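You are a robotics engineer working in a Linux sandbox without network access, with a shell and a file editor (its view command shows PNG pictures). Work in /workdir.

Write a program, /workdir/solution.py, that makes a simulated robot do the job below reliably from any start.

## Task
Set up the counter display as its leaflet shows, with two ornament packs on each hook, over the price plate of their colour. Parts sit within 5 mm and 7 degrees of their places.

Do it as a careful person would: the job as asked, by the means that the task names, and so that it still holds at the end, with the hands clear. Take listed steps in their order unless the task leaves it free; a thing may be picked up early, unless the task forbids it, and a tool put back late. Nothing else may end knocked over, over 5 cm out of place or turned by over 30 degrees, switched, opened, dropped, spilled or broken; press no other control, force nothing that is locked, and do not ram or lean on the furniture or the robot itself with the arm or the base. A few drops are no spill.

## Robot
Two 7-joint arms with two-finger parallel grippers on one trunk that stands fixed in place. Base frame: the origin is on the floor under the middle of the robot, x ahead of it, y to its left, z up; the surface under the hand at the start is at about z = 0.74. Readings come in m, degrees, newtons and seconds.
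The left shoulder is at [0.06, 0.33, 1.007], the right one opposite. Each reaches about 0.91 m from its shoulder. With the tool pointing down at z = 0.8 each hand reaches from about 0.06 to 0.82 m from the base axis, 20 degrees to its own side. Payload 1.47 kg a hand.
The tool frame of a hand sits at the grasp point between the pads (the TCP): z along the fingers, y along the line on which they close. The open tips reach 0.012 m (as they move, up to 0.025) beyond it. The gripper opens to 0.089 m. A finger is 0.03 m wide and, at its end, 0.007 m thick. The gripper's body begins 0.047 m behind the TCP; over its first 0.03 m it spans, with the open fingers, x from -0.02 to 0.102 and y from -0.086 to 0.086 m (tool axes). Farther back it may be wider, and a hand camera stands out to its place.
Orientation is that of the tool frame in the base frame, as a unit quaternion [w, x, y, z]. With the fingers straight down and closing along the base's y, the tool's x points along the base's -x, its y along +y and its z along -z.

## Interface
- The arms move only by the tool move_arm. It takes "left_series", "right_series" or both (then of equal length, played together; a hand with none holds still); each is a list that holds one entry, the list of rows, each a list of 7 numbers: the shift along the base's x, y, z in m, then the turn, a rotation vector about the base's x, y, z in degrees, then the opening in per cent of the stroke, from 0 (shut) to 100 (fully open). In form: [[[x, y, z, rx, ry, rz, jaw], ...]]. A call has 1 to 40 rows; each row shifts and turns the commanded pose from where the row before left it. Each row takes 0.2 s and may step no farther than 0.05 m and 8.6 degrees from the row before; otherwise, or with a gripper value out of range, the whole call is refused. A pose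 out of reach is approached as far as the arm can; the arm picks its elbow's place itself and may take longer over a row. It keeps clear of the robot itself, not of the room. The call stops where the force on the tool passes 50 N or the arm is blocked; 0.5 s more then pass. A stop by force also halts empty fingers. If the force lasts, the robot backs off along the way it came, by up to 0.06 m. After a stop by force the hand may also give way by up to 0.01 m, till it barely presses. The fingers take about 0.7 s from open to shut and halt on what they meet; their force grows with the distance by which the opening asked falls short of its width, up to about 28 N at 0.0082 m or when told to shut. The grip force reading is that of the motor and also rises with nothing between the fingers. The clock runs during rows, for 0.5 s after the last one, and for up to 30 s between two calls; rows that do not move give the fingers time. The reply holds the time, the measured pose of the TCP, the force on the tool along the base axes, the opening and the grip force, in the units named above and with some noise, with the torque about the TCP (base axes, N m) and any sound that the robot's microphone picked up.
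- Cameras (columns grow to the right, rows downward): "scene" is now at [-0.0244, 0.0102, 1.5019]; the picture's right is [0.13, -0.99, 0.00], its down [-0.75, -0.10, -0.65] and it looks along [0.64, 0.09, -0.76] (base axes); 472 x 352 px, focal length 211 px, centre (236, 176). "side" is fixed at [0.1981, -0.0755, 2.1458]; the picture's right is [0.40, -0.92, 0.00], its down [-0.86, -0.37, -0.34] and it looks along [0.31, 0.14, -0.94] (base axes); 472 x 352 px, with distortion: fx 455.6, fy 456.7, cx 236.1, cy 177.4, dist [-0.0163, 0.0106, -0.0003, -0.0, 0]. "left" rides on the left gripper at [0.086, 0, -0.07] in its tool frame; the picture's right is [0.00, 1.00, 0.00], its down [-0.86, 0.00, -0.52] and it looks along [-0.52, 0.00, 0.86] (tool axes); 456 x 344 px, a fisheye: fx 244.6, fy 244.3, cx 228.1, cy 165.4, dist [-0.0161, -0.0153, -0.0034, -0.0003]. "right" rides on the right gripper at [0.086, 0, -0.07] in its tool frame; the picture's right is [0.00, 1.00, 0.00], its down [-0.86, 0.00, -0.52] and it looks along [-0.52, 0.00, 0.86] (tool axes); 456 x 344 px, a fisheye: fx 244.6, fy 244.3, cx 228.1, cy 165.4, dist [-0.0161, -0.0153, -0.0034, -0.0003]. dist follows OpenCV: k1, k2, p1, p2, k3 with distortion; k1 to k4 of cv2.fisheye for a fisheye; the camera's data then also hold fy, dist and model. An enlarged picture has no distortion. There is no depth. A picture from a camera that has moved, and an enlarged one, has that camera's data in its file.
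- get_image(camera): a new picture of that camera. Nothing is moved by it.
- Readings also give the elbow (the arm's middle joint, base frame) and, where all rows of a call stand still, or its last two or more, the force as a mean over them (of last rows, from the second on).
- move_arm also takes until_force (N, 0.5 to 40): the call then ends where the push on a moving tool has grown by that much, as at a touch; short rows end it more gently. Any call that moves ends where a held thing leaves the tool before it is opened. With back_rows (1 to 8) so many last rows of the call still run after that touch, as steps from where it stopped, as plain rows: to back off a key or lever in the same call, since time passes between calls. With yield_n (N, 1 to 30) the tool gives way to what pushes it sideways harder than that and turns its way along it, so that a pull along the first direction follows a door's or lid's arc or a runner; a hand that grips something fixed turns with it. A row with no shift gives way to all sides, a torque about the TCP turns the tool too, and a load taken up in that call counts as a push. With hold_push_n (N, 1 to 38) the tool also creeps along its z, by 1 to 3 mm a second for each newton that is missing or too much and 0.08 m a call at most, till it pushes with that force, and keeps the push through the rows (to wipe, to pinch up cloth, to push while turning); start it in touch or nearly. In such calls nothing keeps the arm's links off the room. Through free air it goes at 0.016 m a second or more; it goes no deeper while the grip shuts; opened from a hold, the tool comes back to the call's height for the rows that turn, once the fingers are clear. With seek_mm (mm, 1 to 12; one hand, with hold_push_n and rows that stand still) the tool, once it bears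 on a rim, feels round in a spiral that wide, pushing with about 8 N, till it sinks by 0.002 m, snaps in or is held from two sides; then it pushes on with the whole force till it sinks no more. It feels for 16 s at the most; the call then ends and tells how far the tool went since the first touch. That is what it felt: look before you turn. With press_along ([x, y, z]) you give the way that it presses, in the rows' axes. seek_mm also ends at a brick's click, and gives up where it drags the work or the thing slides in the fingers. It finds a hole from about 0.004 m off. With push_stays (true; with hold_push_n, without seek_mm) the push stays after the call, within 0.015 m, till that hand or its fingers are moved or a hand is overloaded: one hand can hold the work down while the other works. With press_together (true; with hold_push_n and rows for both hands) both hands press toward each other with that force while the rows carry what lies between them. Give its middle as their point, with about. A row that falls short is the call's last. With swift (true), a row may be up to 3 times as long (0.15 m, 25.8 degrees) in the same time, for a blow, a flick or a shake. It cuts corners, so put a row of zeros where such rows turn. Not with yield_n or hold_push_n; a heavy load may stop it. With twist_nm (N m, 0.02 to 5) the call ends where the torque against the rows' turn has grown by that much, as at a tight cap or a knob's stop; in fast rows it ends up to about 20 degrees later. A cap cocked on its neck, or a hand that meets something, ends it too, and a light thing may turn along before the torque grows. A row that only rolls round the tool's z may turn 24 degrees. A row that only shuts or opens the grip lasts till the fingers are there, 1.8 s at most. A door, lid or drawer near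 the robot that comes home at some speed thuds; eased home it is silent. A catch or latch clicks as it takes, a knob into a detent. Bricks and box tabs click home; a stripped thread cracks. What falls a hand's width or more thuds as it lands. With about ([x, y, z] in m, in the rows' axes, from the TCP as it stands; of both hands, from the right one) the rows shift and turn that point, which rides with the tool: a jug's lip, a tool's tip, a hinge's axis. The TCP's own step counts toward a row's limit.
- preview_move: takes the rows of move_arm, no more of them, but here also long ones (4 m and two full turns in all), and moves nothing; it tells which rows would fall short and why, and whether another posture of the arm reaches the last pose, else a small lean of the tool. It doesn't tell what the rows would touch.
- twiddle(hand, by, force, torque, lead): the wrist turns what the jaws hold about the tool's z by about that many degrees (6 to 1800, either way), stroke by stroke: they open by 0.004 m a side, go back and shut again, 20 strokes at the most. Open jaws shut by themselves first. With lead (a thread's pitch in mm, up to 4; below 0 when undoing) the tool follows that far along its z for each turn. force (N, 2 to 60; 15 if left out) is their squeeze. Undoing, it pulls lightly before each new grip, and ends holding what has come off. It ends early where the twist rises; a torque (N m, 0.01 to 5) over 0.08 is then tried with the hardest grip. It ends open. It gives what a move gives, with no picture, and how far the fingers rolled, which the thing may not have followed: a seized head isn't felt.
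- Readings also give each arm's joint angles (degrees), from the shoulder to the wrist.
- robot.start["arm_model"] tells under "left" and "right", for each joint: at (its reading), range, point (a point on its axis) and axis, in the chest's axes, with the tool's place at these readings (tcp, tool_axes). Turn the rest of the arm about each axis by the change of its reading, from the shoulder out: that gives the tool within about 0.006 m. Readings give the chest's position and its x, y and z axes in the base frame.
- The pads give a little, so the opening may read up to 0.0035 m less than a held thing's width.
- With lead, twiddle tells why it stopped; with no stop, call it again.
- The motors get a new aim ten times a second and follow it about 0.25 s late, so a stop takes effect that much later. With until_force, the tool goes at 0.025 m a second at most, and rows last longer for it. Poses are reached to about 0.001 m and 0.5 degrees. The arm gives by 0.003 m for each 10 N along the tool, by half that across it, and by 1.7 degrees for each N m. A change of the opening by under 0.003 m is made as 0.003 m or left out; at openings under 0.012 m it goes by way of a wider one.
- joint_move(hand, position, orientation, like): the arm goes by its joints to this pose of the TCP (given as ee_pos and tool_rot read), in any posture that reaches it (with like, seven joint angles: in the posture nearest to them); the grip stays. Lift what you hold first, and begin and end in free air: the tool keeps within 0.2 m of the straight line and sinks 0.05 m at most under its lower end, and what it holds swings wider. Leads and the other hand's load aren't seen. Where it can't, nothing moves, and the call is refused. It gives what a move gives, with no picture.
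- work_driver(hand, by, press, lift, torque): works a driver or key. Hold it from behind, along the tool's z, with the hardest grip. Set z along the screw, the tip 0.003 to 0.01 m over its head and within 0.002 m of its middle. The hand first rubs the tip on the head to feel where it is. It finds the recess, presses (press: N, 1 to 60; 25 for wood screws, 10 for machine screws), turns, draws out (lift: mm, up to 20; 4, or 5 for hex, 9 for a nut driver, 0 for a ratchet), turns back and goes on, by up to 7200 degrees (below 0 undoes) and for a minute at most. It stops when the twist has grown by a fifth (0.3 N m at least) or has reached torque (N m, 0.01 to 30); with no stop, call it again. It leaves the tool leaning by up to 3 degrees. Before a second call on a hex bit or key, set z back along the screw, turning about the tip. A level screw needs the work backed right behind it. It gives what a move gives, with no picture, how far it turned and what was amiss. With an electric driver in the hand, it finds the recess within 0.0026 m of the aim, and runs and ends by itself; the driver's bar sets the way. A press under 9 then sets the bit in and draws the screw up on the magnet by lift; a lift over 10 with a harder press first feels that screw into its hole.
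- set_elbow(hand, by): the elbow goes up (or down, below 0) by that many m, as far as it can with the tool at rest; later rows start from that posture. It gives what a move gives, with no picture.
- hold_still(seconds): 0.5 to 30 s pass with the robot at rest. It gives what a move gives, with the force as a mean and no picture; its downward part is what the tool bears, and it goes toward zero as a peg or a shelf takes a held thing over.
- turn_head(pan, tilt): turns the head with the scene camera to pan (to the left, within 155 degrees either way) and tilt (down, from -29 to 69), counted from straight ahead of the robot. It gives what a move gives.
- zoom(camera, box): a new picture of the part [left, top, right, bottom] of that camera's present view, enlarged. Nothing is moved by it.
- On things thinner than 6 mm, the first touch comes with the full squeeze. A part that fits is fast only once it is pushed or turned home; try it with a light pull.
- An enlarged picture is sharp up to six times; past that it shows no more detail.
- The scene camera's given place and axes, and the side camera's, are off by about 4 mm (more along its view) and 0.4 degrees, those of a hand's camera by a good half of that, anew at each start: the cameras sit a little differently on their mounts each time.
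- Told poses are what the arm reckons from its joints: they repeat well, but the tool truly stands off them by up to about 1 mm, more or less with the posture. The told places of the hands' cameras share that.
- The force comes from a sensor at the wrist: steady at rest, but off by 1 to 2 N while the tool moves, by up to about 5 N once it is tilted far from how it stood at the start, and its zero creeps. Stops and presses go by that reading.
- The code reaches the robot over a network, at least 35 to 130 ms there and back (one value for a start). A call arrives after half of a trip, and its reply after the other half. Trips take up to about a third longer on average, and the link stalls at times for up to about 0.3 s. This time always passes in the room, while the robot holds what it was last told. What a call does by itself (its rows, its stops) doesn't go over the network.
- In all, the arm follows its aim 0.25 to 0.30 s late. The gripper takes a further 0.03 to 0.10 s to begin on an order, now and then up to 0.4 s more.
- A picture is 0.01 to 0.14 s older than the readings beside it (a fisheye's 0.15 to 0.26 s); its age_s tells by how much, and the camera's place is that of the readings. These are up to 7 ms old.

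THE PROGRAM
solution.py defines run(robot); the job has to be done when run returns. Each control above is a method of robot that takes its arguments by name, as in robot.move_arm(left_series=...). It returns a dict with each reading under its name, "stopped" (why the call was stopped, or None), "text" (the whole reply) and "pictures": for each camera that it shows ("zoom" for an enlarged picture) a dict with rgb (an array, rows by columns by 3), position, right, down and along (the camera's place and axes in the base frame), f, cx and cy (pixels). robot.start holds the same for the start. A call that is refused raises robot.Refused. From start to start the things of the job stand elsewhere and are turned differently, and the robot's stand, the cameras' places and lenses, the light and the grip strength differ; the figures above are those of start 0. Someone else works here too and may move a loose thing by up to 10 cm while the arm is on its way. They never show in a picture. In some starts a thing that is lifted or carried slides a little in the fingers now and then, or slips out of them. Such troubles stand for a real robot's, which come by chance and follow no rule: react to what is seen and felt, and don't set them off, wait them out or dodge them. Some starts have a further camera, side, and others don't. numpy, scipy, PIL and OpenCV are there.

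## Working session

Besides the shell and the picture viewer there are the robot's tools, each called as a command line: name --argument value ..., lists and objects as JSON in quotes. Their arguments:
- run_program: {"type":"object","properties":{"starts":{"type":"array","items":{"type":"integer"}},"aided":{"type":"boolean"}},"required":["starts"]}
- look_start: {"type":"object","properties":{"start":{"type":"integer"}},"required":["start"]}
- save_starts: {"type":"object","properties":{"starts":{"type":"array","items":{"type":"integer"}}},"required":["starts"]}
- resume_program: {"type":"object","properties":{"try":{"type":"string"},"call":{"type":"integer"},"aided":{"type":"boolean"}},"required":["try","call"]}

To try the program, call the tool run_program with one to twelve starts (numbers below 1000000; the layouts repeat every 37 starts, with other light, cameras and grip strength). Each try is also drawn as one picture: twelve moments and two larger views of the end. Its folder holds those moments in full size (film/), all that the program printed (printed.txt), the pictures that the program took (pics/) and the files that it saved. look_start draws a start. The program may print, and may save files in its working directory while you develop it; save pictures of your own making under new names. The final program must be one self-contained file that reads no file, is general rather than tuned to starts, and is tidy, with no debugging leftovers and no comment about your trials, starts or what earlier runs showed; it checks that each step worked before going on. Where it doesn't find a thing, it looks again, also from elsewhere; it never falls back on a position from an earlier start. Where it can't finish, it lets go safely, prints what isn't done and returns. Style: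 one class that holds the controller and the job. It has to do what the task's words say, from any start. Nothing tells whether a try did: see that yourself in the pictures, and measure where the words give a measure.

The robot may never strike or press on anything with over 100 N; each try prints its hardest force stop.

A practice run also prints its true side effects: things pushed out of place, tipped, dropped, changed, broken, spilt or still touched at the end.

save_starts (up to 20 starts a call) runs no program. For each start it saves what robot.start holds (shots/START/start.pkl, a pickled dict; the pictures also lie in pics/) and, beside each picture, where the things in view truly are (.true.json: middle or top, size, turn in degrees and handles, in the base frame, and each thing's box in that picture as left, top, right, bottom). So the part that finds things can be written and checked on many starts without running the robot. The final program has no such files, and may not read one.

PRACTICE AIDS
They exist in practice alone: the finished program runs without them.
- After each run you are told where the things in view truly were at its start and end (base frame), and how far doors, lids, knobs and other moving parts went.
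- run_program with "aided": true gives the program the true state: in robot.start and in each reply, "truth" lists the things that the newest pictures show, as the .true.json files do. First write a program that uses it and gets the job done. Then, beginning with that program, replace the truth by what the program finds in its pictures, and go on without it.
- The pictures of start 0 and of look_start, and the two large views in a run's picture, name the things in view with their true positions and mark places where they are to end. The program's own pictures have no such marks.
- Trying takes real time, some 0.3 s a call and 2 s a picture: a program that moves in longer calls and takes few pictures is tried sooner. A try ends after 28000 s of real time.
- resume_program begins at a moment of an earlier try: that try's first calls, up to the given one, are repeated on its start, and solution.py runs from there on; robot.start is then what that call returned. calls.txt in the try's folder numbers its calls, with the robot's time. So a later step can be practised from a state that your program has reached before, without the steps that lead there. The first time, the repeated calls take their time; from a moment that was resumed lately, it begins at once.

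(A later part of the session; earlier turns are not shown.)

```bash
cd /workdir; cat > summ.py <<'E'
import json,glob,pickle
for s in range(37):
    t=json.load(open(f'shots/{s}/pics/000_scene.true.json'))['things']
    st=pickle.load(open(f'shots/{s}/start.pkl','rb'))
    print('==',s, list(st['pictures']), st['left_ee_pos'], st['right_ee_pos'], st['head pan, tilt'], st['chest position'])
    for x in sorted(t,key=lambda x:x['name']):
        if s<4 or x['name'] in('display base','notched crossbar','slotted upright'):
            print('   ',x['name'],x['centre'],x['size'],x['yaw'],x['tilt'],x['foot_top_z'],{k:v for k,v in x.items() if k not in('name','centre','size','yaw','tilt','foot_top_z','box')})
E
python3 summ.py
```

```text
== 0 ['scene', 'right', 'left', 'side'] [0.3857, 0.2554, 1.0898] [0.4534, -0.0952, 1.0453] [7.5, 49.5] [0.0001, -0.0001, 1.007]
    bar hook [0.695, 0.489, 0.755] [0.016, 0.081, 0.031] 80.0 0 [0.739, 0.77] {}
    bar hook [0.427, 0.26, 0.755] [0.016, 0.081, 0.031] -179.0 0 [0.739, 0.77] {}
    bar hook [0.772, 0.462, 0.755] [0.016, 0.081, 0.031] 14.0 0 [0.739, 0.77] {}
    display base [0.648, 0.062, 0.763] [0.29, 0.13, 0.046] -64.0 0 [0.74, 0.786] {}
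    notched crossbar [0.48, 0.122, 0.755] [0.265, 0.006, 0.022] -92.0 0 [0.744, 0.766] {}
    penguin ornament pack [0.879, -0.194, 0.778] [0.044, 0.018, 0.076] -78.0 0 [0.74, 0.816] {}
    penguin ornament pack [0.644, -0.236, 0.778] [0.044, 0.018, 0.076] -140.0 0 [0.74, 0.816] {}
    price plate [0.623, 0.385, 0.76] [0.046, 0.004, 0.03] -85.0 0 [0.745, 0.775] {}
    price plate [0.663, 0.388, 0.76] [0.046, 0.004, 0.03] -85.0 0 [0.745, 0.775] {}
    price plate [0.583, 0.382, 0.76] [0.046, 0.004, 0.03] -85.0 0 [0.745, 0.775] {}
    slotted upright [0.705, 0.427, 0.82] [0.02, 0.02, 0.15] -85.0 0 [0.745, 0.895] {}
    slotted upright [0.71, 0.357, 0.82] [0.02, 0.02, 0.15] 95.0 0 [0.745, 0.895] {}
    snowflake ornament pack [0.827, -0.113, 0.778] [0.044, 0.018, 0.076] 155.0 0 [0.74, 0.816] {}
    snowflake ornament pack [0.451, -0.103, 0.778] [0.044, 0.018, 0.076] 127.0 0 [0.74, 0.816] {}
    star ornament pack [0.464, -0.192, 0.778] [0.044, 0.018, 0.076] -77.0 0 [0.74, 0.816] {}
    star ornament pack [0.638, -0.159, 0.778] [0.044, 0.018, 0.076] 75.0 0 [0.74, 0.816] {}
== 1 ['scene', 'right', 'left', 'side'] [0.3943, 0.2419, 1.07] [0.4392, -0.1476, 0.9881] [16.1, 50.6] [-0.0001, 0.0, 1.0069]
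    bar hook [0.528, 0.356, 0.755] [0.016, 0.081, 0.031] 93.0 0 [0.739, 0.77] {}
    bar hook [0.648, 0.53, 0.755] [0.016, 0.081, 0.031] 93.0 0 [0.739, 0.77] {}
    bar hook [0.542, 0.497, 0.755] [0.016, 0.081, 0.031] 70.0 0 [0.739, 0.77] {}
    display base [0.704, 0.069, 0.763] [0.29, 0.13, 0.046] -93.0 0 [0.74, 0.786] {}
    notched crossbar [0.535, 0.115, 0.755] [0.265, 0.006, 0.022] -91.0 0 [0.744, 0.766] {}
    penguin ornament pack [0.715, -0.204, 0.778] [0.044, 0.018, 0.076] -16.0 0 [0.74, 0.816] {}
    penguin ornament pack [0.81, -0.046, 0.778] [0.044, 0.018, 0.076] 77.0 0 [0.74, 0.816] {}
    price plate [0.689, 0.357, 0.76] [0.046, 0.004, 0.03] -107.0 0 [0.745, 0.775] {}
    price plate [0.727, 0.345, 0.76] [0.046, 0.004, 0.03] -107.0 0 [0.745, 0.775] {}
    price plate [0.65, 0.368, 0.76] [0.046, 0.004, 0.03] -107.0 0 [0.745, 0.775] {}
    slotted upright [0.78, 0.365, 0.82] [0.02, 0.02, 0.15] -107.0 0 [0.745, 0.895] {}
    slotted upright [0.76, 0.298, 0.82] [0.02, 0.02, 0.15] 73.0 0 [0.745, 0.895] {}
    snowflake ornament pack [0.598, 0.07, 0.778] [0.044, 0.018, 0.076] -75.0 0 [0.74, 0.816] {}
    snowflake ornament pack [0.581, -0.23, 0.778] [0.044, 0.018, 0.076] -167.0 0 [0.74, 0.816] {}
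    star ornament pack [0.482, 0.092, 0.778] [0.044, 0.018, 0.076] 73.0 0 [0.74, 0.816] {}
    star ornament pack [0.804, -0.119, 0.778] [0.044, 0.018, 0.076] 88.0 0 [0.74, 0.816] {}
== 2 ['scene', 'right', 'left', 'side'] [0.4378, 0.1484, 0.9933] [0.4409, -0.3068, 0.9985] [0.8, 54.2] [0.0001, -0.0, 1.0071]
    bar hook [0.636, -0.04, 0.755] [0.016, 0.081, 0.031] -160.0 0 [0.739, 0.77] {}
    bar hook [0.399, 0.077, 0.755] [0.016, 0.081, 0.031] -6.0 0 [0.739, 0.77] {}
    bar hook [0.466, 0.298, 0.755] [0.016, 0.081, 0.031] -130.0 0 [0.739, 0.77] {}
    display base [0.51, -0.063, 0.763] [0.29, 0.13, 0.046] -92.0 0 [0.74, 0.786] {}
    notched crossbar [0.389, -0.146, 0.755] [0.265, 0.006, 0.022] -92.0 0 [0.744, 0.766] {}
    penguin ornament pack [0.363, -0.369, 0.778] [0.044, 0.018, 0.076] -141.0 0 [0.74, 0.816] {}
    penguin ornament pack [0.476, -0.417, 0.778] [0.044, 0.018, 0.076] -25.0 0 [0.74, 0.816] {}
    price plate [0.562, 0.168, 0.76] [0.046, 0.004, 0.03] -93.0 0 [0.745, 0.775] {}
    price plate [0.602, 0.166, 0.76] [0.046, 0.004, 0.03] -93.0 0 [0.745, 0.775] {}
    price plate [0.522, 0.17, 0.76] [0.046, 0.004, 0.03] -93.0 0 [0.745, 0.775] {}
    slotted upright [0.648, 0.198, 0.82] [0.02, 0.02, 0.15] -93.0 0 [0.745, 0.895] {}
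    slotted upright [0.645, 0.128, 0.82] [0.02, 0.02, 0.15] 87.0 0 [0.745, 0.895] {}
    snowflake ornament pack [0.488, -0.314, 0.778] [0.044, 0.018, 0.076] 155.0 0 [0.74, 0.816] {}
    snowflake ornament pack [0.644, -0.299, 0.778] [0.044, 0.018, 0.076] -152.0 0 [0.74, 0.816] {}
    star ornament pack [0.569, -0.294, 0.778] [0.044, 0.018, 0.076] -105.0 0 [0.74, 0.816] {}
    star ornament pack [0.338, -0.29, 0.778] [0.044, 0.018, 0.076] 61.0 0 [0.74, 0.816] {}
== 3 ['scene', 'right', 'left', 'side'] [0.4298, 0.1714, 1.0429] [0.379, -0.0997, 1.0803] [4.8, 47.1] [0.0002, -0.0, 1.0071]
    bar hook [0.796, -0.014, 0.755] [0.016, 0.081, 0.031] 29.0 0 [0.739, 0.77] {}
    bar hook [0.88, 0.358, 0.755] [0.016, 0.081, 0.031] -180.0 0 [0.739, 0.77] {}
    bar hook [0.619, 0.408, 0.755] [0.016, 0.081, 0.031] -170.0 0 [0.739, 0.77] {}
    display base [0.676, 0.023, 0.763] [0.29, 0.13, 0.046] -88.0 0 [0.74, 0.786] {}
    notched crossbar [0.528, 0.038, 0.755] [0.265, 0.006, 0.022] -80.0 0 [0.744, 0.766] {}
    penguin ornament pack [0.682, -0.305, 0.778] [0.044, 0.018, 0.076] 4.0 0 [0.74, 0.816] {}
    penguin ornament pack [0.815, -0.344, 0.778] [0.044, 0.018, 0.076] -27.0 0 [0.74, 0.816] {}
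    price plate [0.646, 0.258, 0.76] [0.046, 0.004, 0.03] -80.0 0 [0.745, 0.775] {}
    price plate [0.686, 0.265, 0.76] [0.046, 0.004, 0.03] -80.0 0 [0.745, 0.775] {}
    price plate [0.607, 0.251, 0.76] [0.046, 0.004, 0.03] -80.0 0 [0.745, 0.775] {}
    slotted upright [0.724, 0.307, 0.82] [0.02, 0.02, 0.15] -80.0 0 [0.745, 0.895] {}
    slotted upright [0.736, 0.238, 0.82] [0.02, 0.02, 0.15] 100.0 0 [0.745, 0.895] {}
    snowflake ornament pack [0.663, -0.231, 0.778] [0.044, 0.018, 0.076] 96.0 0 [0.74, 0.816] {}
    snowflake ornament pack [0.587, -0.202, 0.778] [0.044, 0.018, 0.076] -40.0 0 [0.74, 0.816] {}
    star ornament pack [0.77, -0.267, 0.778] [0.044, 0.018, 0.076] -9.0 0 [0.74, 0.816] {}
    star ornament pack [0.53, -0.155, 0.778] [0.044, 0.018, 0.076] 112.0 0 [0.74, 0.816] {}
== 4 ['scene', 'right', 'left', 'side'] [0.396, 0.548, 1.0593] [0.4117, -0.2116, 1.0891] [-8.5, 51.7] [0.0, -0.0001, 1.0071]
    display base [0.59, -0.073, 0.763] [0.29, 0.13, 0.046] -90.0 0 [0.74, 0.786] {}
    notched crossbar [0.414, -0.042, 0.755] [0.265, 0.006, 0.022] -84.0 0 [0.744, 0.766] {}
    slotted upright [0.689, 0.195, 0.82] [0.02, 0.02, 0.15] -89.0 0 [0.745, 0.895] {}
    slotted upright [0.691, 0.125, 0.82] [0.02, 0.02, 0.15] 91.0 0 [0.745, 0.895] {}
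== 5 ['scene', 'right', 'left', 'side'] [0.3974, 0.2368, 1.0892] [0.4499, -0.1077, 0.9827] [9.8, 46.4] [-0.0001, 0.0001, 1.0069]
    display base [0.685, -0.009, 0.763] [0.29, 0.13, 0.046] -112.0 0 [0.74, 0.786] {}
    notched crossbar [0.505, 0.063, 0.755] [0.265, 0.006, 0.022] -93.0 0 [0.744, 0.766] {}
    slotted upright [0.787, 0.28, 0.82] [0.02, 0.02, 0.15] -113.0 0 [0.745, 0.895] {}
    slotted upright [0.76, 0.215, 0.82] [0.02, 0.02, 0.15] 67.0 0 [0.745, 0.895] {}
== 6 ['scene', 'right', 'left', 'side'] [0.4747, 0.2454, 0.9871] [0.4187, -0.1977, 1.0783] [-5.9, 42.0] [-0.0, 0.0, 1.007]
    display base [0.66, 0.022, 0.763] [0.29, 0.13, 0.046] -86.0 0 [0.74, 0.786] {}
    notched crossbar [0.487, -0.093, 0.755] [0.265, 0.006, 0.022] -108.0 0 [0.744, 0.766] {}
    slotted upright [0.706, 0.294, 0.82] [0.02, 0.02, 0.15] -92.0 0 [0.745, 0.895] {}
    slotted upright [0.704, 0.224, 0.82] [0.02, 0.02, 0.15] 88.0 0 [0.745, 0.895] {}
== 7 ['scene', 'right', 'left', 'side'] [0.4464, 0.1223, 0.9925] [0.426, -0.1809, 1.0219] [0.3, 53.5] [-0.0002, -0.0001, 1.0067]
    display base [0.511, -0.086, 0.763] [0.29, 0.13, 0.046] -89.0 0 [0.74, 0.786] {}
    notched crossbar [0.383, -0.094, 0.755] [0.265, 0.006, 0.022] -85.0 0 [0.744, 0.766] {}
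    slotted upright [0.589, 0.216, 0.82] [0.02, 0.02, 0.15] -84.0 0 [0.745, 0.895] {}
    slotted upright [0.596, 0.147, 0.82] [0.02, 0.02, 0.15] 96.0 0 [0.745, 0.895] {}
== 8 ['scene', 'right', 'left', 'side'] [0.3661, 0.2827, 1.0889] [0.4394, -0.1452, 0.9918] [2.0, 40.8] [-0.0, -0.0001, 1.0069]
    display base [0.669, 0.062, 0.763] [0.29, 0.13, 0.046] -100.0 0 [0.74, 0.786] {}
    notched crossbar [0.513, 0.104, 0.755] [0.265, 0.006, 0.022] -105.0 0 [0.744, 0.766] {}
    slotted upright [0.745, 0.34, 0.82] [0.02, 0.02, 0.15] -89.0 0 [0.745, 0.895] {}
    slotted upright [0.746, 0.27, 0.82] [0.02, 0.02, 0.15] 91.0 0 [0.745, 0.895] {}
== 9 ['scene', 'right', 'left', 'side'] [0.4451, 0.4213, 1.0574] [0.4565, -0.0775, 1.0052] [7.2, 49.1] [-0.0001, -0.0001, 1.0072]
    display base [0.626, 0.126, 0.763] [0.29, 0.13, 0.046] -93.0 0 [0.74, 0.786] {}
    notched crossbar [0.484, 0.096, 0.755] [0.265, 0.006, 0.022] -102.0 0 [0.744, 0.766] {}
    slotted upright [0.73, 0.393, 0.82] [0.02, 0.02, 0.15] -94.0 0 [0.745, 0.895] {}
    slotted upright [0.726, 0.323, 0.82] [0.02, 0.02, 0.15] 86.0 0 [0.745, 0.895] {}
== 10 ['scene', 'right', 'left', 'side'] [0.3873, 0.0563, 1.0799] [0.4085, -0.2167, 1.0723] [-8.9, 57.2] [0.0001, 0.0001, 1.0071]
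    display base [0.437, -0.092, 0.763] [0.29, 0.13, 0.046] -90.0 0 [0.74, 0.786] {}
    notched crossbar [0.23, -0.031, 0.751] [0.265, 0.006, 0.022] 91.0 0 [0.74, 0.762] {}
    slotted upright [0.531, 0.166, 0.82] [0.02, 0.02, 0.15] -98.0 0 [0.745, 0.895] {}
    slotted upright [0.522, 0.097, 0.82] [0.02, 0.02, 0.15] 82.0 0 [0.745, 0.895] {}
== 11 ['scene', 'right', 'left', 'side'] [0.4655, 0.2609, 0.989] [0.4723, -0.2191, 0.9815] [2.5, 45.2] [-0.0001, 0.0, 1.007]
    display base [0.701, 0.003, 0.763] [0.29, 0.13, 0.046] -76.0 0 [0.74, 0.786] {}
    notched crossbar [0.547, -0.055, 0.755] [0.265, 0.006, 0.022] -86.0 0 [0.744, 0.766] {}
    slotted upright [0.794, 0.271, 0.82] [0.02, 0.02, 0.15] -92.0 0 [0.745, 0.895] {}
    slotted upright [0.792, 0.201, 0.82] [0.02, 0.02, 0.15] 88.0 0 [0.745, 0.895] {}
== 12 ['scene', 'right', 'left', 'side'] [0.4398, 0.245, 1.0687] [0.4113, -0.2121, 1.0893] [0.6, 52.1] [0.0001, -0.0, 1.0069]
    display base [0.672, -0.023, 0.763] [0.29, 0.13, 0.046] -79.0 0 [0.74, 0.786] {}
    notched crossbar [0.434, -0.05, 0.751] [0.265, 0.006, 0.022] -93.0 0 [0.74, 0.762] {}
    slotted upright [0.694, 0.32, 0.82] [0.02, 0.02, 0.15] -89.0 0 [0.745, 0.895] {}
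    slotted upright [0.696, 0.25, 0.82] [0.02, 0.02, 0.15] 91.0 0 [0.745, 0.895] {}
== 13 ['scene', 'right', 'left', 'side'] [0.4517, 0.0985, 1.0388] [0.5079, -0.3081, 0.9892] [-5.2, 53.5] [0.0, 0.0, 1.0069]
    display base [0.535, -0.09, 0.763] [0.29, 0.13, 0.046] -90.0 0 [0.74, 0.786] {}
    notched crossbar [0.374, -0.131, 0.755] [0.265, 0.006, 0.022] -87.0 0 [0.744, 0.766] {}
    slotted upright [0.663, 0.245, 0.82] [0.02, 0.02, 0.15] -85.0 0 [0.745, 0.895] {}
    slotted upright [0.67, 0.176, 0.82] [0.02, 0.02, 0.15] 95.0 0 [0.745, 0.895] {}
== 14 ['scene', 'right', 'left', 'side'] [0.4373, 0.3141, 1.0519] [0.488, -0.1161, 1.0026] [9.6, 49.2] [-0.0001, -0.0002, 1.0069]
    display base [0.646, 0.097, 0.763] [0.29, 0.13, 0.046] -87.0 0 [0.74, 0.786] {}
    notched crossbar [0.677, 0.286, 0.751] [0.265, 0.006, 0.022] 178.0 0 [0.74, 0.762] {}
    slotted upright [0.785, 0.408, 0.82] [0.02, 0.02, 0.15] -89.0 0 [0.745, 0.895] {}
    slotted upright [0.787, 0.338, 0.82] [0.02, 0.02, 0.15] 91.0 0 [0.745, 0.895] {}
== 15 ['scene', 'right', 'left', 'side'] [0.4259, 0.181, 1.0025] [0.4256, -0.1798, 1.0106] [3.7, 50.4] [-0.0001, 0.0002, 1.0071]
    display base [0.643, -0.031, 0.763] [0.29, 0.13, 0.046] -82.0 0 [0.74, 0.786] {}
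    notched crossbar [0.462, -0.03, 0.755] [0.265, 0.006, 0.022] -86.0 0 [0.744, 0.766] {}
    slotted upright [0.681, 0.233, 0.82] [0.02, 0.02, 0.15] -92.0 0 [0.745, 0.895] {}
    slotted upright [0.678, 0.163, 0.82] [0.02, 0.02, 0.15] 88.0 0 [0.745, 0.895] {}
== 16 ['scene', 'right', 'left', 'side'] [0.4184, 0.1971, 1.034] [0.4157, -0.2025, 1.064] [5.6, 48.6] [-0.0001, -0.0001, 1.007]
    display base [0.642, 0.012, 0.763] [0.29, 0.13, 0.046] -105.0 0 [0.74, 0.786] {}
    notched crossbar [0.438, -0.026, 0.751] [0.265, 0.006, 0.022] -90.0 0 [0.74, 0.762] {}
    slotted upright [0.732, 0.333, 0.82] [0.02, 0.02, 0.15] -84.0 0 [0.745, 0.895] {}
    slotted upright [0.74, 0.263, 0.82] [0.02, 0.02, 0.15] 96.0 0 [0.745, 0.895] {}
== 17 ['scene', 'right', 'left', 'side'] [0.4354, 0.2415, 1.0027] [0.441, -0.1376, 1.0483] [8.7, 44.0] [-0.0002, -0.0, 1.007]
    display base [0.621, 0.055, 0.763] [0.29, 0.13, 0.046] -101.0 0 [0.74, 0.786] {}
    notched crossbar [0.485, 0.075, 0.755] [0.265, 0.006, 0.022] -94.0 0 [0.744, 0.766] {}
    slotted upright [0.69, 0.346, 0.82] [0.02, 0.02, 0.15] -86.0 0 [0.745, 0.895] {}
    slotted upright [0.694, 0.276, 0.82] [0.02, 0.02, 0.15] 94.0 0 [0.745, 0.895] {}
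== 18 ['scene', 'right', 'left', 'side'] [0.4463, 0.1233, 1.0604] [0.4107, -0.2144, 1.0477] [-2.2, 52.0] [0.0, 0.0001, 1.0071]
    display base [0.637, 0.024, 0.763] [0.29, 0.13, 0.046] -90.0 0 [0.74, 0.786] {}
    notched crossbar [0.477, -0.017, 0.755] [0.265, 0.006, 0.022] -92.0 0 [0.744, 0.766] {}
    slotted upright [0.636, 0.321, 0.82] [0.02, 0.02, 0.15] -91.0 0 [0.745, 0.895] {}
    slotted upright [0.635, 0.251, 0.82] [0.02, 0.02, 0.15] 89.0 0 [0.745, 0.895] {}
== 19 ['scene', 'right', 'left', 'side'] [0.4504, 0.1078, 1.0225] [0.4265, -0.1802, 1.026] [0.2, 50.0] [-0.0, 0.0001, 1.007]
    display base [0.651, -0.012, 0.763] [0.29, 0.13, 0.046] 87.0 0 [0.74, 0.786] {}
    notched crossbar [0.528, -0.057, 0.755] [0.265, 0.006, 0.022] -87.0 0 [0.744, 0.766] {}
    slotted upright [0.718, 0.265, 0.82] [0.02, 0.02, 0.15] -110.0 0 [0.745, 0.895] {}
    slotted upright [0.694, 0.199, 0.82] [0.02, 0.02, 0.15] 70.0 0 [0.745, 0.895] {}
== 20 ['scene', 'right', 'left', 'side'] [0.4487, 0.6699, 0.9938] [0.4322, -0.1653, 1.0566] [-1.3, 50.5] [0.0002, -0.0, 1.0069]
    display base [0.675, -0.02, 0.763] [0.29, 0.13, 0.046] -83.0 0 [0.74, 0.786] {}
    notched crossbar [0.465, -0.039, 0.755] [0.265, 0.006, 0.022] -89.0 0 [0.744, 0.766] {}
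    slotted upright [0.696, 0.275, 0.82] [0.02, 0.02, 0.15] -103.0 0 [0.745, 0.895] {}
    slotted upright [0.68, 0.206, 0.82] [0.02, 0.02, 0.15] 77.0 0 [0.745, 0.895] {}
== 21 ['scene', 'right', 'left', 'side'] [0.4231, 0.1889, 1.0785] [0.4281, -0.1756, 1.0646] [1.1, 49.2] [-0.0001, 0.0002, 1.007]
    display base [0.635, 0.026, 0.763] [0.29, 0.13, 0.046] 93.0 0 [0.74, 0.786] {}
    notched crossbar [0.666, -0.206, 0.751] [0.265, 0.006, 0.022] -179.0 0 [0.74, 0.762] {}
    slotted upright [0.731, 0.29, 0.82] [0.02, 0.02, 0.15] -90.0 0 [0.745, 0.895] {}
    slotted upright [0.732, 0.22, 0.82] [0.02, 0.02, 0.15] 90.0 0 [0.745, 0.895] {}
== 22 ['scene', 'right', 'left', 'side'] [0.431, 0.1689, 1.0433] [0.4269, -0.1789, 1.073] [0.9, 47.9] [0.0001, 0.0001, 1.0071]
    display base [0.685, 0.022, 0.763] [0.29, 0.13, 0.046] -90.0 0 [0.74, 0.786] {}
    notched crossbar [0.516, -0.012, 0.755] [0.265, 0.006, 0.022] -84.0 0 [0.744, 0.766] {}
    slotted upright [0.711, 0.29, 0.82] [0.02, 0.02, 0.15] -84.0 0 [0.745, 0.895] {}
    slotted upright [0.718, 0.221, 0.82] [0.02, 0.02, 0.15] 96.0 0 [0.745, 0.895] {}
== 23 ['scene', 'right', 'left', 'side'] [0.3449, 0.6122, 1.0301] [0.5661, -0.2663, 0.9942] [8.1, 55.9] [0.0002, 0.0001, 1.007]
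    display base [0.658, 0.065, 0.763] [0.29, 0.13, 0.046] -101.0 0 [0.74, 0.786] {}
    notched crossbar [0.534, -0.08, 0.751] [0.265, 0.006, 0.022] -89.0 0 [0.74, 0.762] {}
    slotted upright [0.732, 0.356, 0.82] [0.02, 0.02, 0.15] -89.0 0 [0.745, 0.895] {}
    slotted upright [0.733, 0.286, 0.82] [0.02, 0.02, 0.15] 91.0 0 [0.745, 0.895] {}
== 24 ['scene', 'right', 'left', 'side'] [0.4255, 0.1812, 1.0565] [0.5105, -0.2308, 0.9801] [0.7, 48.5] [-0.0001, 0.0001, 1.007]
    display base [0.725, -0.018, 0.763] [0.29, 0.13, 0.046] -89.0 0 [0.74, 0.786] {}
    notched crossbar [0.568, -0.021, 0.755] [0.265, 0.006, 0.022] -83.0 0 [0.744, 0.766] {}
    slotted upright [0.734, 0.269, 0.82] [0.02, 0.02, 0.15] -92.0 0 [0.745, 0.895] {}
    slotted upright [0.731, 0.199, 0.82] [0.02, 0.02, 0.15] 88.0 0 [0.745, 0.895] {}
== 25 ['scene', 'right', 'left', 'side'] [0.4287, 0.1747, 1.078] [0.4413, -0.1369, 1.063] [-1.3, 50.7] [-0.0, 0.0001, 1.007]
    display base [0.632, 0.029, 0.763] [0.29, 0.13, 0.046] -109.0 0 [0.74, 0.786] {}
    notched crossbar [0.441, -0.027, 0.755] [0.265, 0.006, 0.022] -90.0 0 [0.744, 0.766] {}
    slotted upright [0.722, 0.332, 0.82] [0.02, 0.02, 0.15] -89.0 0 [0.745, 0.895] {}
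    slotted upright [0.724, 0.262, 0.82] [0.02, 0.02, 0.15] 91.0 0 [0.745, 0.895] {}
== 26 ['scene', 'right', 'left', 'side'] [0.4572, 0.0726, 1.0138] [0.4128, -0.2101, 1.0425] [-9.1, 54.4] [0.0001, -0.0001, 1.0069]
    display base [0.529, -0.096, 0.763] [0.29, 0.13, 0.046] -89.0 0 [0.74, 0.786] {}
    notched crossbar [0.397, -0.085, 0.755] [0.265, 0.006, 0.022] -94.0 0 [0.744, 0.766] {}
    slotted upright [0.636, 0.202, 0.82] [0.02, 0.02, 0.15] -82.0 0 [0.745, 0.895] {}
    slotted upright [0.647, 0.132, 0.82] [0.02, 0.02, 0.15] 98.0 0 [0.745, 0.895] {}
== 27 ['scene', 'right', 'left', 'side'] [0.3663, 0.1393, 1.0894] [0.4538, -0.2152, 1.0112] [-3.4, 50.4] [-0.0001, -0.0, 1.0072]
    display base [0.602, -0.06, 0.763] [0.29, 0.13, 0.046] -96.0 0 [0.74, 0.786] {}
    notched crossbar [0.479, -0.003, 0.755] [0.265, 0.006, 0.022] -92.0 0 [0.744, 0.766] {}
    slotted upright [0.722, 0.235, 0.82] [0.02, 0.02, 0.15] -82.0 0 [0.745, 0.895] {}
    slotted upright [0.731, 0.166, 0.82] [0.02, 0.02, 0.15] 98.0 0 [0.745, 0.895] {}
== 28 ['scene', 'right', 'left', 'side'] [0.4647, 0.183, 0.9894] [0.4045, -0.2248, 1.0373] [-1.3, 52.3] [0.0, -0.0001, 1.0071]
    display base [0.608, -0.069, 0.763] [0.29, 0.13, 0.046] -85.0 0 [0.74, 0.786] {}
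    notched crossbar [0.455, -0.14, 0.755] [0.265, 0.006, 0.022] -94.0 0 [0.744, 0.766] {}
    slotted upright [0.629, 0.224, 0.82] [0.02, 0.02, 0.15] -89.0 0 [0.745, 0.895] {}
    slotted upright [0.63, 0.154, 0.82] [0.02, 0.02, 0.15] 91.0 0 [0.745, 0.895] {}
== 29 ['scene', 'right', 'left', 'side'] [0.4382, 0.1496, 1.0489] [0.4128, -0.2107, 1.0891] [3.2, 49.7] [0.0001, 0.0001, 1.007]
    display base [0.654, 0.005, 0.763] [0.29, 0.13, 0.046] -86.0 0 [0.74, 0.786] {}
    notched crossbar [0.506, 0.036, 0.755] [0.265, 0.006, 0.022] -82.0 0 [0.744, 0.766] {}
    slotted upright [0.724, 0.294, 0.82] [0.02, 0.02, 0.15] -89.0 0 [0.745, 0.895] {}
    slotted upright [0.725, 0.224, 0.82] [0.02, 0.02, 0.15] 91.0 0 [0.745, 0.895] {}
== 30 ['scene', 'right', 'left', 'side'] [0.4471, 0.1177, 1.0199] [0.4075, -0.2182, 1.0681] [-12.1, 57.1] [0.0001, -0.0001, 1.0069]
    display base [0.575, -0.06, 0.763] [0.29, 0.13, 0.046] -95.0 0 [0.74, 0.786] {}
    notched crossbar [0.387, -0.088, 0.755] [0.265, 0.006, 0.022] -82.0 0 [0.744, 0.766] {}
    slotted upright [0.558, 0.238, 0.82] [0.02, 0.02, 0.15] -97.0 0 [0.745, 0.895] {}
    slotted upright [0.55, 0.169, 0.82] [0.02, 0.02, 0.15] 83.0 0 [0.745, 0.895] {}
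== 31 ['scene', 'right', 'left', 'side'] [0.4248, 0.1834, 1.0338] [0.4246, -0.1842, 1.0539] [0.8, 49.6] [0.0, 0.0, 1.0071]
    display base [0.635, 0.01, 0.763] [0.29, 0.13, 0.046] -90.0 0 [0.74, 0.786] {}
    notched crossbar [0.578, -0.268, 0.751] [0.265, 0.006, 0.022] -21.0 0 [0.74, 0.762] {}
    slotted upright [0.696, 0.3, 0.82] [0.02, 0.02, 0.15] -77.0 0 [0.745, 0.895] {}
    slotted upright [0.712, 0.231, 0.82] [0.02, 0.02, 0.15] 103.0 0 [0.745, 0.895] {}
== 32 ['scene', 'right', 'left', 'side'] [0.3682, 0.1347, 1.0764] [0.4193, -0.1977, 1.0605] [6.1, 49.7] [-0.0001, 0.0, 1.0072]
    display base [0.618, -0.005, 0.763] [0.29, 0.13, 0.046] -86.0 0 [0.74, 0.786] {}
    notched crossbar [0.455, -0.057, 0.755] [0.265, 0.006, 0.022] -85.0 0 [0.744, 0.766] {}
    slotted upright [0.698, 0.293, 0.82] [0.02, 0.02, 0.15] -77.0 0 [0.745, 0.895] {}
    slotted upright [0.714, 0.225, 0.82] [0.02, 0.02, 0.15] 103.0 0 [0.745, 0.895] {}
== 33 ['scene', 'right', 'left', 'side'] [0.3792, 0.2662, 1.0697] [0.3848, -0.0737, 1.0729] [6.7, 48.8] [-0.0001, 0.0002, 1.0069]
    display base [0.648, 0.104, 0.763] [0.29, 0.13, 0.046] -93.0 0 [0.74, 0.786] {}
    notched crossbar [0.456, 0.044, 0.755] [0.265, 0.006, 0.022] -90.0 0 [0.744, 0.766] {}
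    slotted upright [0.74, 0.368, 0.82] [0.02, 0.02, 0.15] -96.0 0 [0.745, 0.895] {}
    slotted upright [0.733, 0.298, 0.82] [0.02, 0.02, 0.15] 84.0 0 [0.745, 0.895] {}
== 34 ['scene', 'right', 'left', 'side'] [0.4434, 0.1324, 1.0264] [0.4105, -0.2134, 1.0269] [-4.1, 50.5] [-0.0002, -0.0, 1.007]
    display base [0.655, -0.037, 0.763] [0.29, 0.13, 0.046] -71.0 0 [0.74, 0.786] {}
    notched crossbar [0.475, -0.041, 0.755] [0.265, 0.006, 0.022] -73.0 0 [0.744, 0.766] {}
    slotted upright [0.723, 0.286, 0.82] [0.02, 0.02, 0.15] -101.0 0 [0.745, 0.895] {}
    slotted upright [0.709, 0.217, 0.82] [0.02, 0.02, 0.15] 79.0 0 [0.745, 0.895] {}
== 35 ['scene', 'right', 'left', 'side'] [0.4639, 0.1709, 1.0277] [0.3422, -0.6151, 1.0211] [4.3, 42.2] [-0.0001, 0.0, 1.0068]
    display base [0.689, -0.019, 0.763] [0.29, 0.13, 0.046] -96.0 0 [0.74, 0.786] {}
    notched crossbar [0.55, -0.049, 0.755] [0.265, 0.006, 0.022] -84.0 0 [0.744, 0.766] {}
    slotted upright [0.769, 0.258, 0.82] [0.02, 0.02, 0.15] -89.0 0 [0.745, 0.895] {}
    slotted upright [0.77, 0.188, 0.82] [0.02, 0.02, 0.15] 91.0 0 [0.745, 0.895] {}
== 36 ['scene', 'right', 'left', 'side'] [0.5638, 0.3262, 1.0036] [0.3847, -0.0766, 1.0717] [12.9, 47.9] [0.0, -0.0001, 1.007]
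    display base [0.656, 0.086, 0.763] [0.29, 0.13, 0.046] -93.0 0 [0.74, 0.786] {}
    notched crossbar [0.523, 0.097, 0.755] [0.265, 0.006, 0.022] -106.0 0 [0.744, 0.766] {}
    slotted upright [0.701, 0.354, 0.82] [0.02, 0.02, 0.15] -92.0 0 [0.745, 0.895] {}
    slotted upright [0.698, 0.284, 0.82] [0.02, 0.02, 0.15] 88.0 0 [0.745, 0.895] {}
```

```bash
cd /workdir; cat > solution.py <<'E'
import numpy as np, cv2
def proj(p, X):
    d=np.array(X)-p['position']
    z=d@p['along']
    return p['cx']+p['f']*(d@p['right'])/z, p['cy']+p['f']*(d@p['down'])/z
def run(robot):
    s=robot.start
    rows=lambda d,n,j:[[list(np.array(d)/n)+[0,0,0,j] for _ in range(n)]]
    r=robot.move_arm(left_series=rows([-0.1,0.35,0.0],10,100), right_series=rows([-0.15,-0.45,0.0],10,100))
    print(r['text']); print(list(r['pictures']))
    r=robot.get_image(camera='scene'); p=r['pictures']['scene']
    r=robot.zoom(camera='scene',box=[185,80,285,155])
    print(r['text'], {k:(v if k!='rgb' else v.shape) for k,v in r['pictures']['zoom'].items()})
    r=robot.zoom(camera='scene',box=[190,85,240,122])
    r=robot.zoom(camera='scene',box=[235,85,285,122])
    r=robot.zoom(camera='scene',box=[190,118,240,155])
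    r=robot.zoom(camera='scene',box=[235,118,285,155])
    r=robot.zoom(camera='scene',box=[200,140,280,200])
    r=robot.zoom(camera='scene',box=[140,125,200,180])
    r=robot.zoom(camera='scene',box=[175,170,265,230])
    r=robot.zoom(camera='scene',box=[260,160,330,220])
    r=robot.zoom(camera='side',box=[200,35,340,165])
E
```

```text
(no output)
```

run_program --starts '[0]' --aided true

```text
start 0: the program ran to its end; ended at 4 s after 12 calls; force stops 0; side effects: none; picture: runs/003_start0/film.png
truly, at the start (base frame, m): display base middle [0.648, 0.062, 0.763], turned -64.0 degrees; slotted upright middle [0.705, 0.427, 0.82], turned -85.0 degrees; slotted upright middle [0.71, 0.357, 0.82], turned 95.0 degrees; notched crossbar middle [0.48, 0.122, 0.755], turned -92.0 degrees; bar hook middle [0.695, 0.489, 0.755], turned 80.0 degrees; snowflake ornament pack middle [0.827, -0.113, 0.778], turned 155.0 degrees; snowflake ornament pack middle [0.451, -0.103, 0.778], turned 127.0 degrees; price plate middle [0.623, 0.385, 0.76], turned -85.0 degrees; bar hook middle [0.427, 0.26, 0.755], turned -179.0 degrees; penguin ornament pack middle [0.879, -0.194, 0.778], turned -78.0 degrees; penguin ornament pack middle [0.644, -0.236, 0.778], turned -140.0 degrees; price plate middle [0.663, 0.388, 0.76], turned -85.0 degrees; bar hook middle [0.772, 0.462, 0.755], turned 14.0 degrees; star ornament pack middle [0.464, -0.192, 0.778], turned -77.0 degrees; star ornament pack middle [0.638, -0.159, 0.778], turned 75.0 degrees; price plate middle [0.583, 0.382, 0.76], turned -85.0 degrees
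truly, at the end (base frame, m): display base middle [0.648, 0.062, 0.763], turned -64.0 degrees; slotted upright middle [0.705, 0.427, 0.82], turned -85.0 degrees; slotted upright middle [0.71, 0.357, 0.82], turned 95.0 degrees; notched crossbar middle [0.48, 0.122, 0.755], turned -92.0 degrees; bar hook middle [0.695, 0.489, 0.755], turned 80.0 degrees; snowflake ornament pack middle [0.827, -0.113, 0.778], turned 155.0 degrees; snowflake ornament pack middle [0.451, -0.103, 0.778], turned 127.0 degrees; price plate middle [0.623, 0.385, 0.76], turned -85.0 degrees; bar hook middle [0.427, 0.26, 0.755], turned -179.0 degrees; penguin ornament pack middle [0.879, -0.194, 0.778], turned -78.0 degrees; penguin ornament pack middle [0.644, -0.236, 0.778], turned -140.0 degrees; price plate middle [0.663, 0.388, 0.76], turned -85.0 degrees; bar hook middle [0.772, 0.462, 0.755], turned 14.0 degrees; star ornament pack middle [0.464, -0.192, 0.778], turned -77.0 degrees; star ornament pack middle [0.638, -0.159, 0.778], turned 75.0 degrees; price plate middle [0.583, 0.382, 0.76], turned -85.0 degrees
time_s: 3.4
left_ee_pos: [0.2859, 0.6056, 1.0894]
left_tool_rot: [0.0, 0.0, 1.0, 0.0]
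left_contact_force: [-0.3, 0.0, -0.2]
left_ft_torque: [-0.01, -0.05, -0.01]
left_opening: 0.0888
left_gripper_force: 0.1
left_joint angles: [59.7, -78.5, -43.6, 112.5, -56.0, 125.4, -171.7]
left_elbow: [-0.0501, 0.5902, 1.103]
right_ee_pos: [0.3032, -0.5454, 1.046]
right_tool_rot: [0.0, 0.0, 1.0, 0.0]
right_contact_force: [0.0, 0.0, -0.2]
right_ft_torque: [0.0, 0.0, -0.01]
right_opening: 0.0888
right_gripper_force: 0.1
right_joint angles: [41.7, -64.1, -48.2, 127.6, -43.3, 101.9, -175.4]
right_elbow: [-0.0991, -0.525, 1.166]
left joints allow a turn about the tool's z of: [20.0, -360.0]
right joints allow a turn about the tool's z of: [360.0, -30.0]
chest position: [0.0001, -0.0001, 1.007]
chest axes: [[1.0, 0.0, 0.0], [0.0, 1.0, 0.0], [0.0, 0.0, 1.0]]
head pan, tilt: [7.5, 49.5]
[]
4.69 times; it has an f, cx and cy of its own {'position': array([-0.0244,  0.0102,  1.5019]), 'right': array([ 0.131 , -0.9914,  0.    ]), 'down': array([-0.7535, -0.0995, -0.6498]), 'along': array([ 0.6442,  0.0851, -0.7601]), 'f': 992.2, 'cx': 240.7, 'cy': 450.6, 'age_s': 0.047, 'rgb': (352, 472, 3)}
```

```bash
cd /workdir; ls -R runs/003_start0; cat runs/003_start0/calls.txt; cat > mont.py <<'E'
import sys,cv2,numpy as np
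def mont(files,out,cols=3,scale=1):
    ims=[cv2.imread(f) if isinstance(f,str) else f for f in files]
    ims=[cv2.resize(i,None,fx=scale,fy=scale,interpolation=cv2.INTER_CUBIC) for i in ims]
    h=max(i.shape[0] for i in ims); w=max(i.shape[1] for i in ims)
    rows=(len(ims)+cols-1)//cols
    M=np.zeros((rows*h,cols*w,3),np.uint8)
    for k,i in enumerate(ims):
        M[k//cols*h:k//cols*h+i.shape[0],k%cols*w:k%cols*w+i.shape[1]]=i
    cv2.imwrite(out,M)
if __name__=='__main__':
    mont(sys.argv[4:],sys.argv[1],int(sys.argv[2]),float(sys.argv[3]))
E
mkdir -p v; P=runs/003_start0/pics; ls $P/*.png
```

```text
runs/003_start0:
calls.txt
film
film.png
pics
printed.txt
solution.py

runs/003_start0/film:
00_0s.png
01_0s.png
02_0s.png
03_3s.png
04_3s.png
05_3s.png
06_3s.png
07_3s.png
08_3s.png
09_4s.png
10_4s.png
11_4s.png

runs/003_start0/pics:
000_left.json
000_left.png
000_right.json
000_right.png
000_scene.json
000_scene.png
000_side.json
000_side.png
002_scene.json
002_scene.png
003_zoom.json
003_zoom.png
004_zoom.json
004_zoom.png
005_zoom.json
005_zoom.png
006_zoom.json
006_zoom.png
007_zoom.json
007_zoom.png
008_zoom.json
008_zoom.png
009_zoom.json
009_zoom.png
010_zoom.json
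010_zoom.png
011_zoom.json
011_zoom.png
012_zoom.json
012_zoom.png
1 3.4 s move_arm
2 3.5 s get_image
3 3.6 s zoom
4 3.7 s zoom
5 3.8 s zoom
6 3.8 s zoom
7 3.9 s zoom
8 4.0 s zoom
9 4.1 s zoom
10 4.2 s zoom
11 4.2 s zoom
12 4.3 s zoom
runs/003_start0/pics/000_left.png
runs/003_start0/pics/000_right.png
runs/003_start0/pics/000_scene.png
runs/003_start0/pics/000_side.png
runs/003_start0/pics/002_scene.png
runs/003_start0/pics/003_zoom.png
runs/003_start0/pics/004_zoom.png
runs/003_start0/pics/005_zoom.png
runs/003_start0/pics/006_zoom.png
runs/003_start0/pics/007_zoom.png
runs/003_start0/pics/008_zoom.png
runs/003_start0/pics/009_zoom.png
runs/003_start0/pics/010_zoom.png
runs/003_start0/pics/011_zoom.png
runs/003_start0/pics/012_zoom.png
```

```bash
cd /workdir; P=runs/003_start0/pics; python3 mont.py v/a.png 2 1.5 $P/004_zoom.png $P/005_zoom.png $P/006_zoom.png $P/007_zoom.png;  python3 mont.py v/b.png 2 1.5 $P/008_zoom.png $P/009_zoom.png $P/010_zoom.png $P/011_zoom.png; python3 mont.py v/c.png 2 1.5 $P/002_scene.png $P/003_zoom.png $P/012_zoom.png
```

```text
(no output)
```

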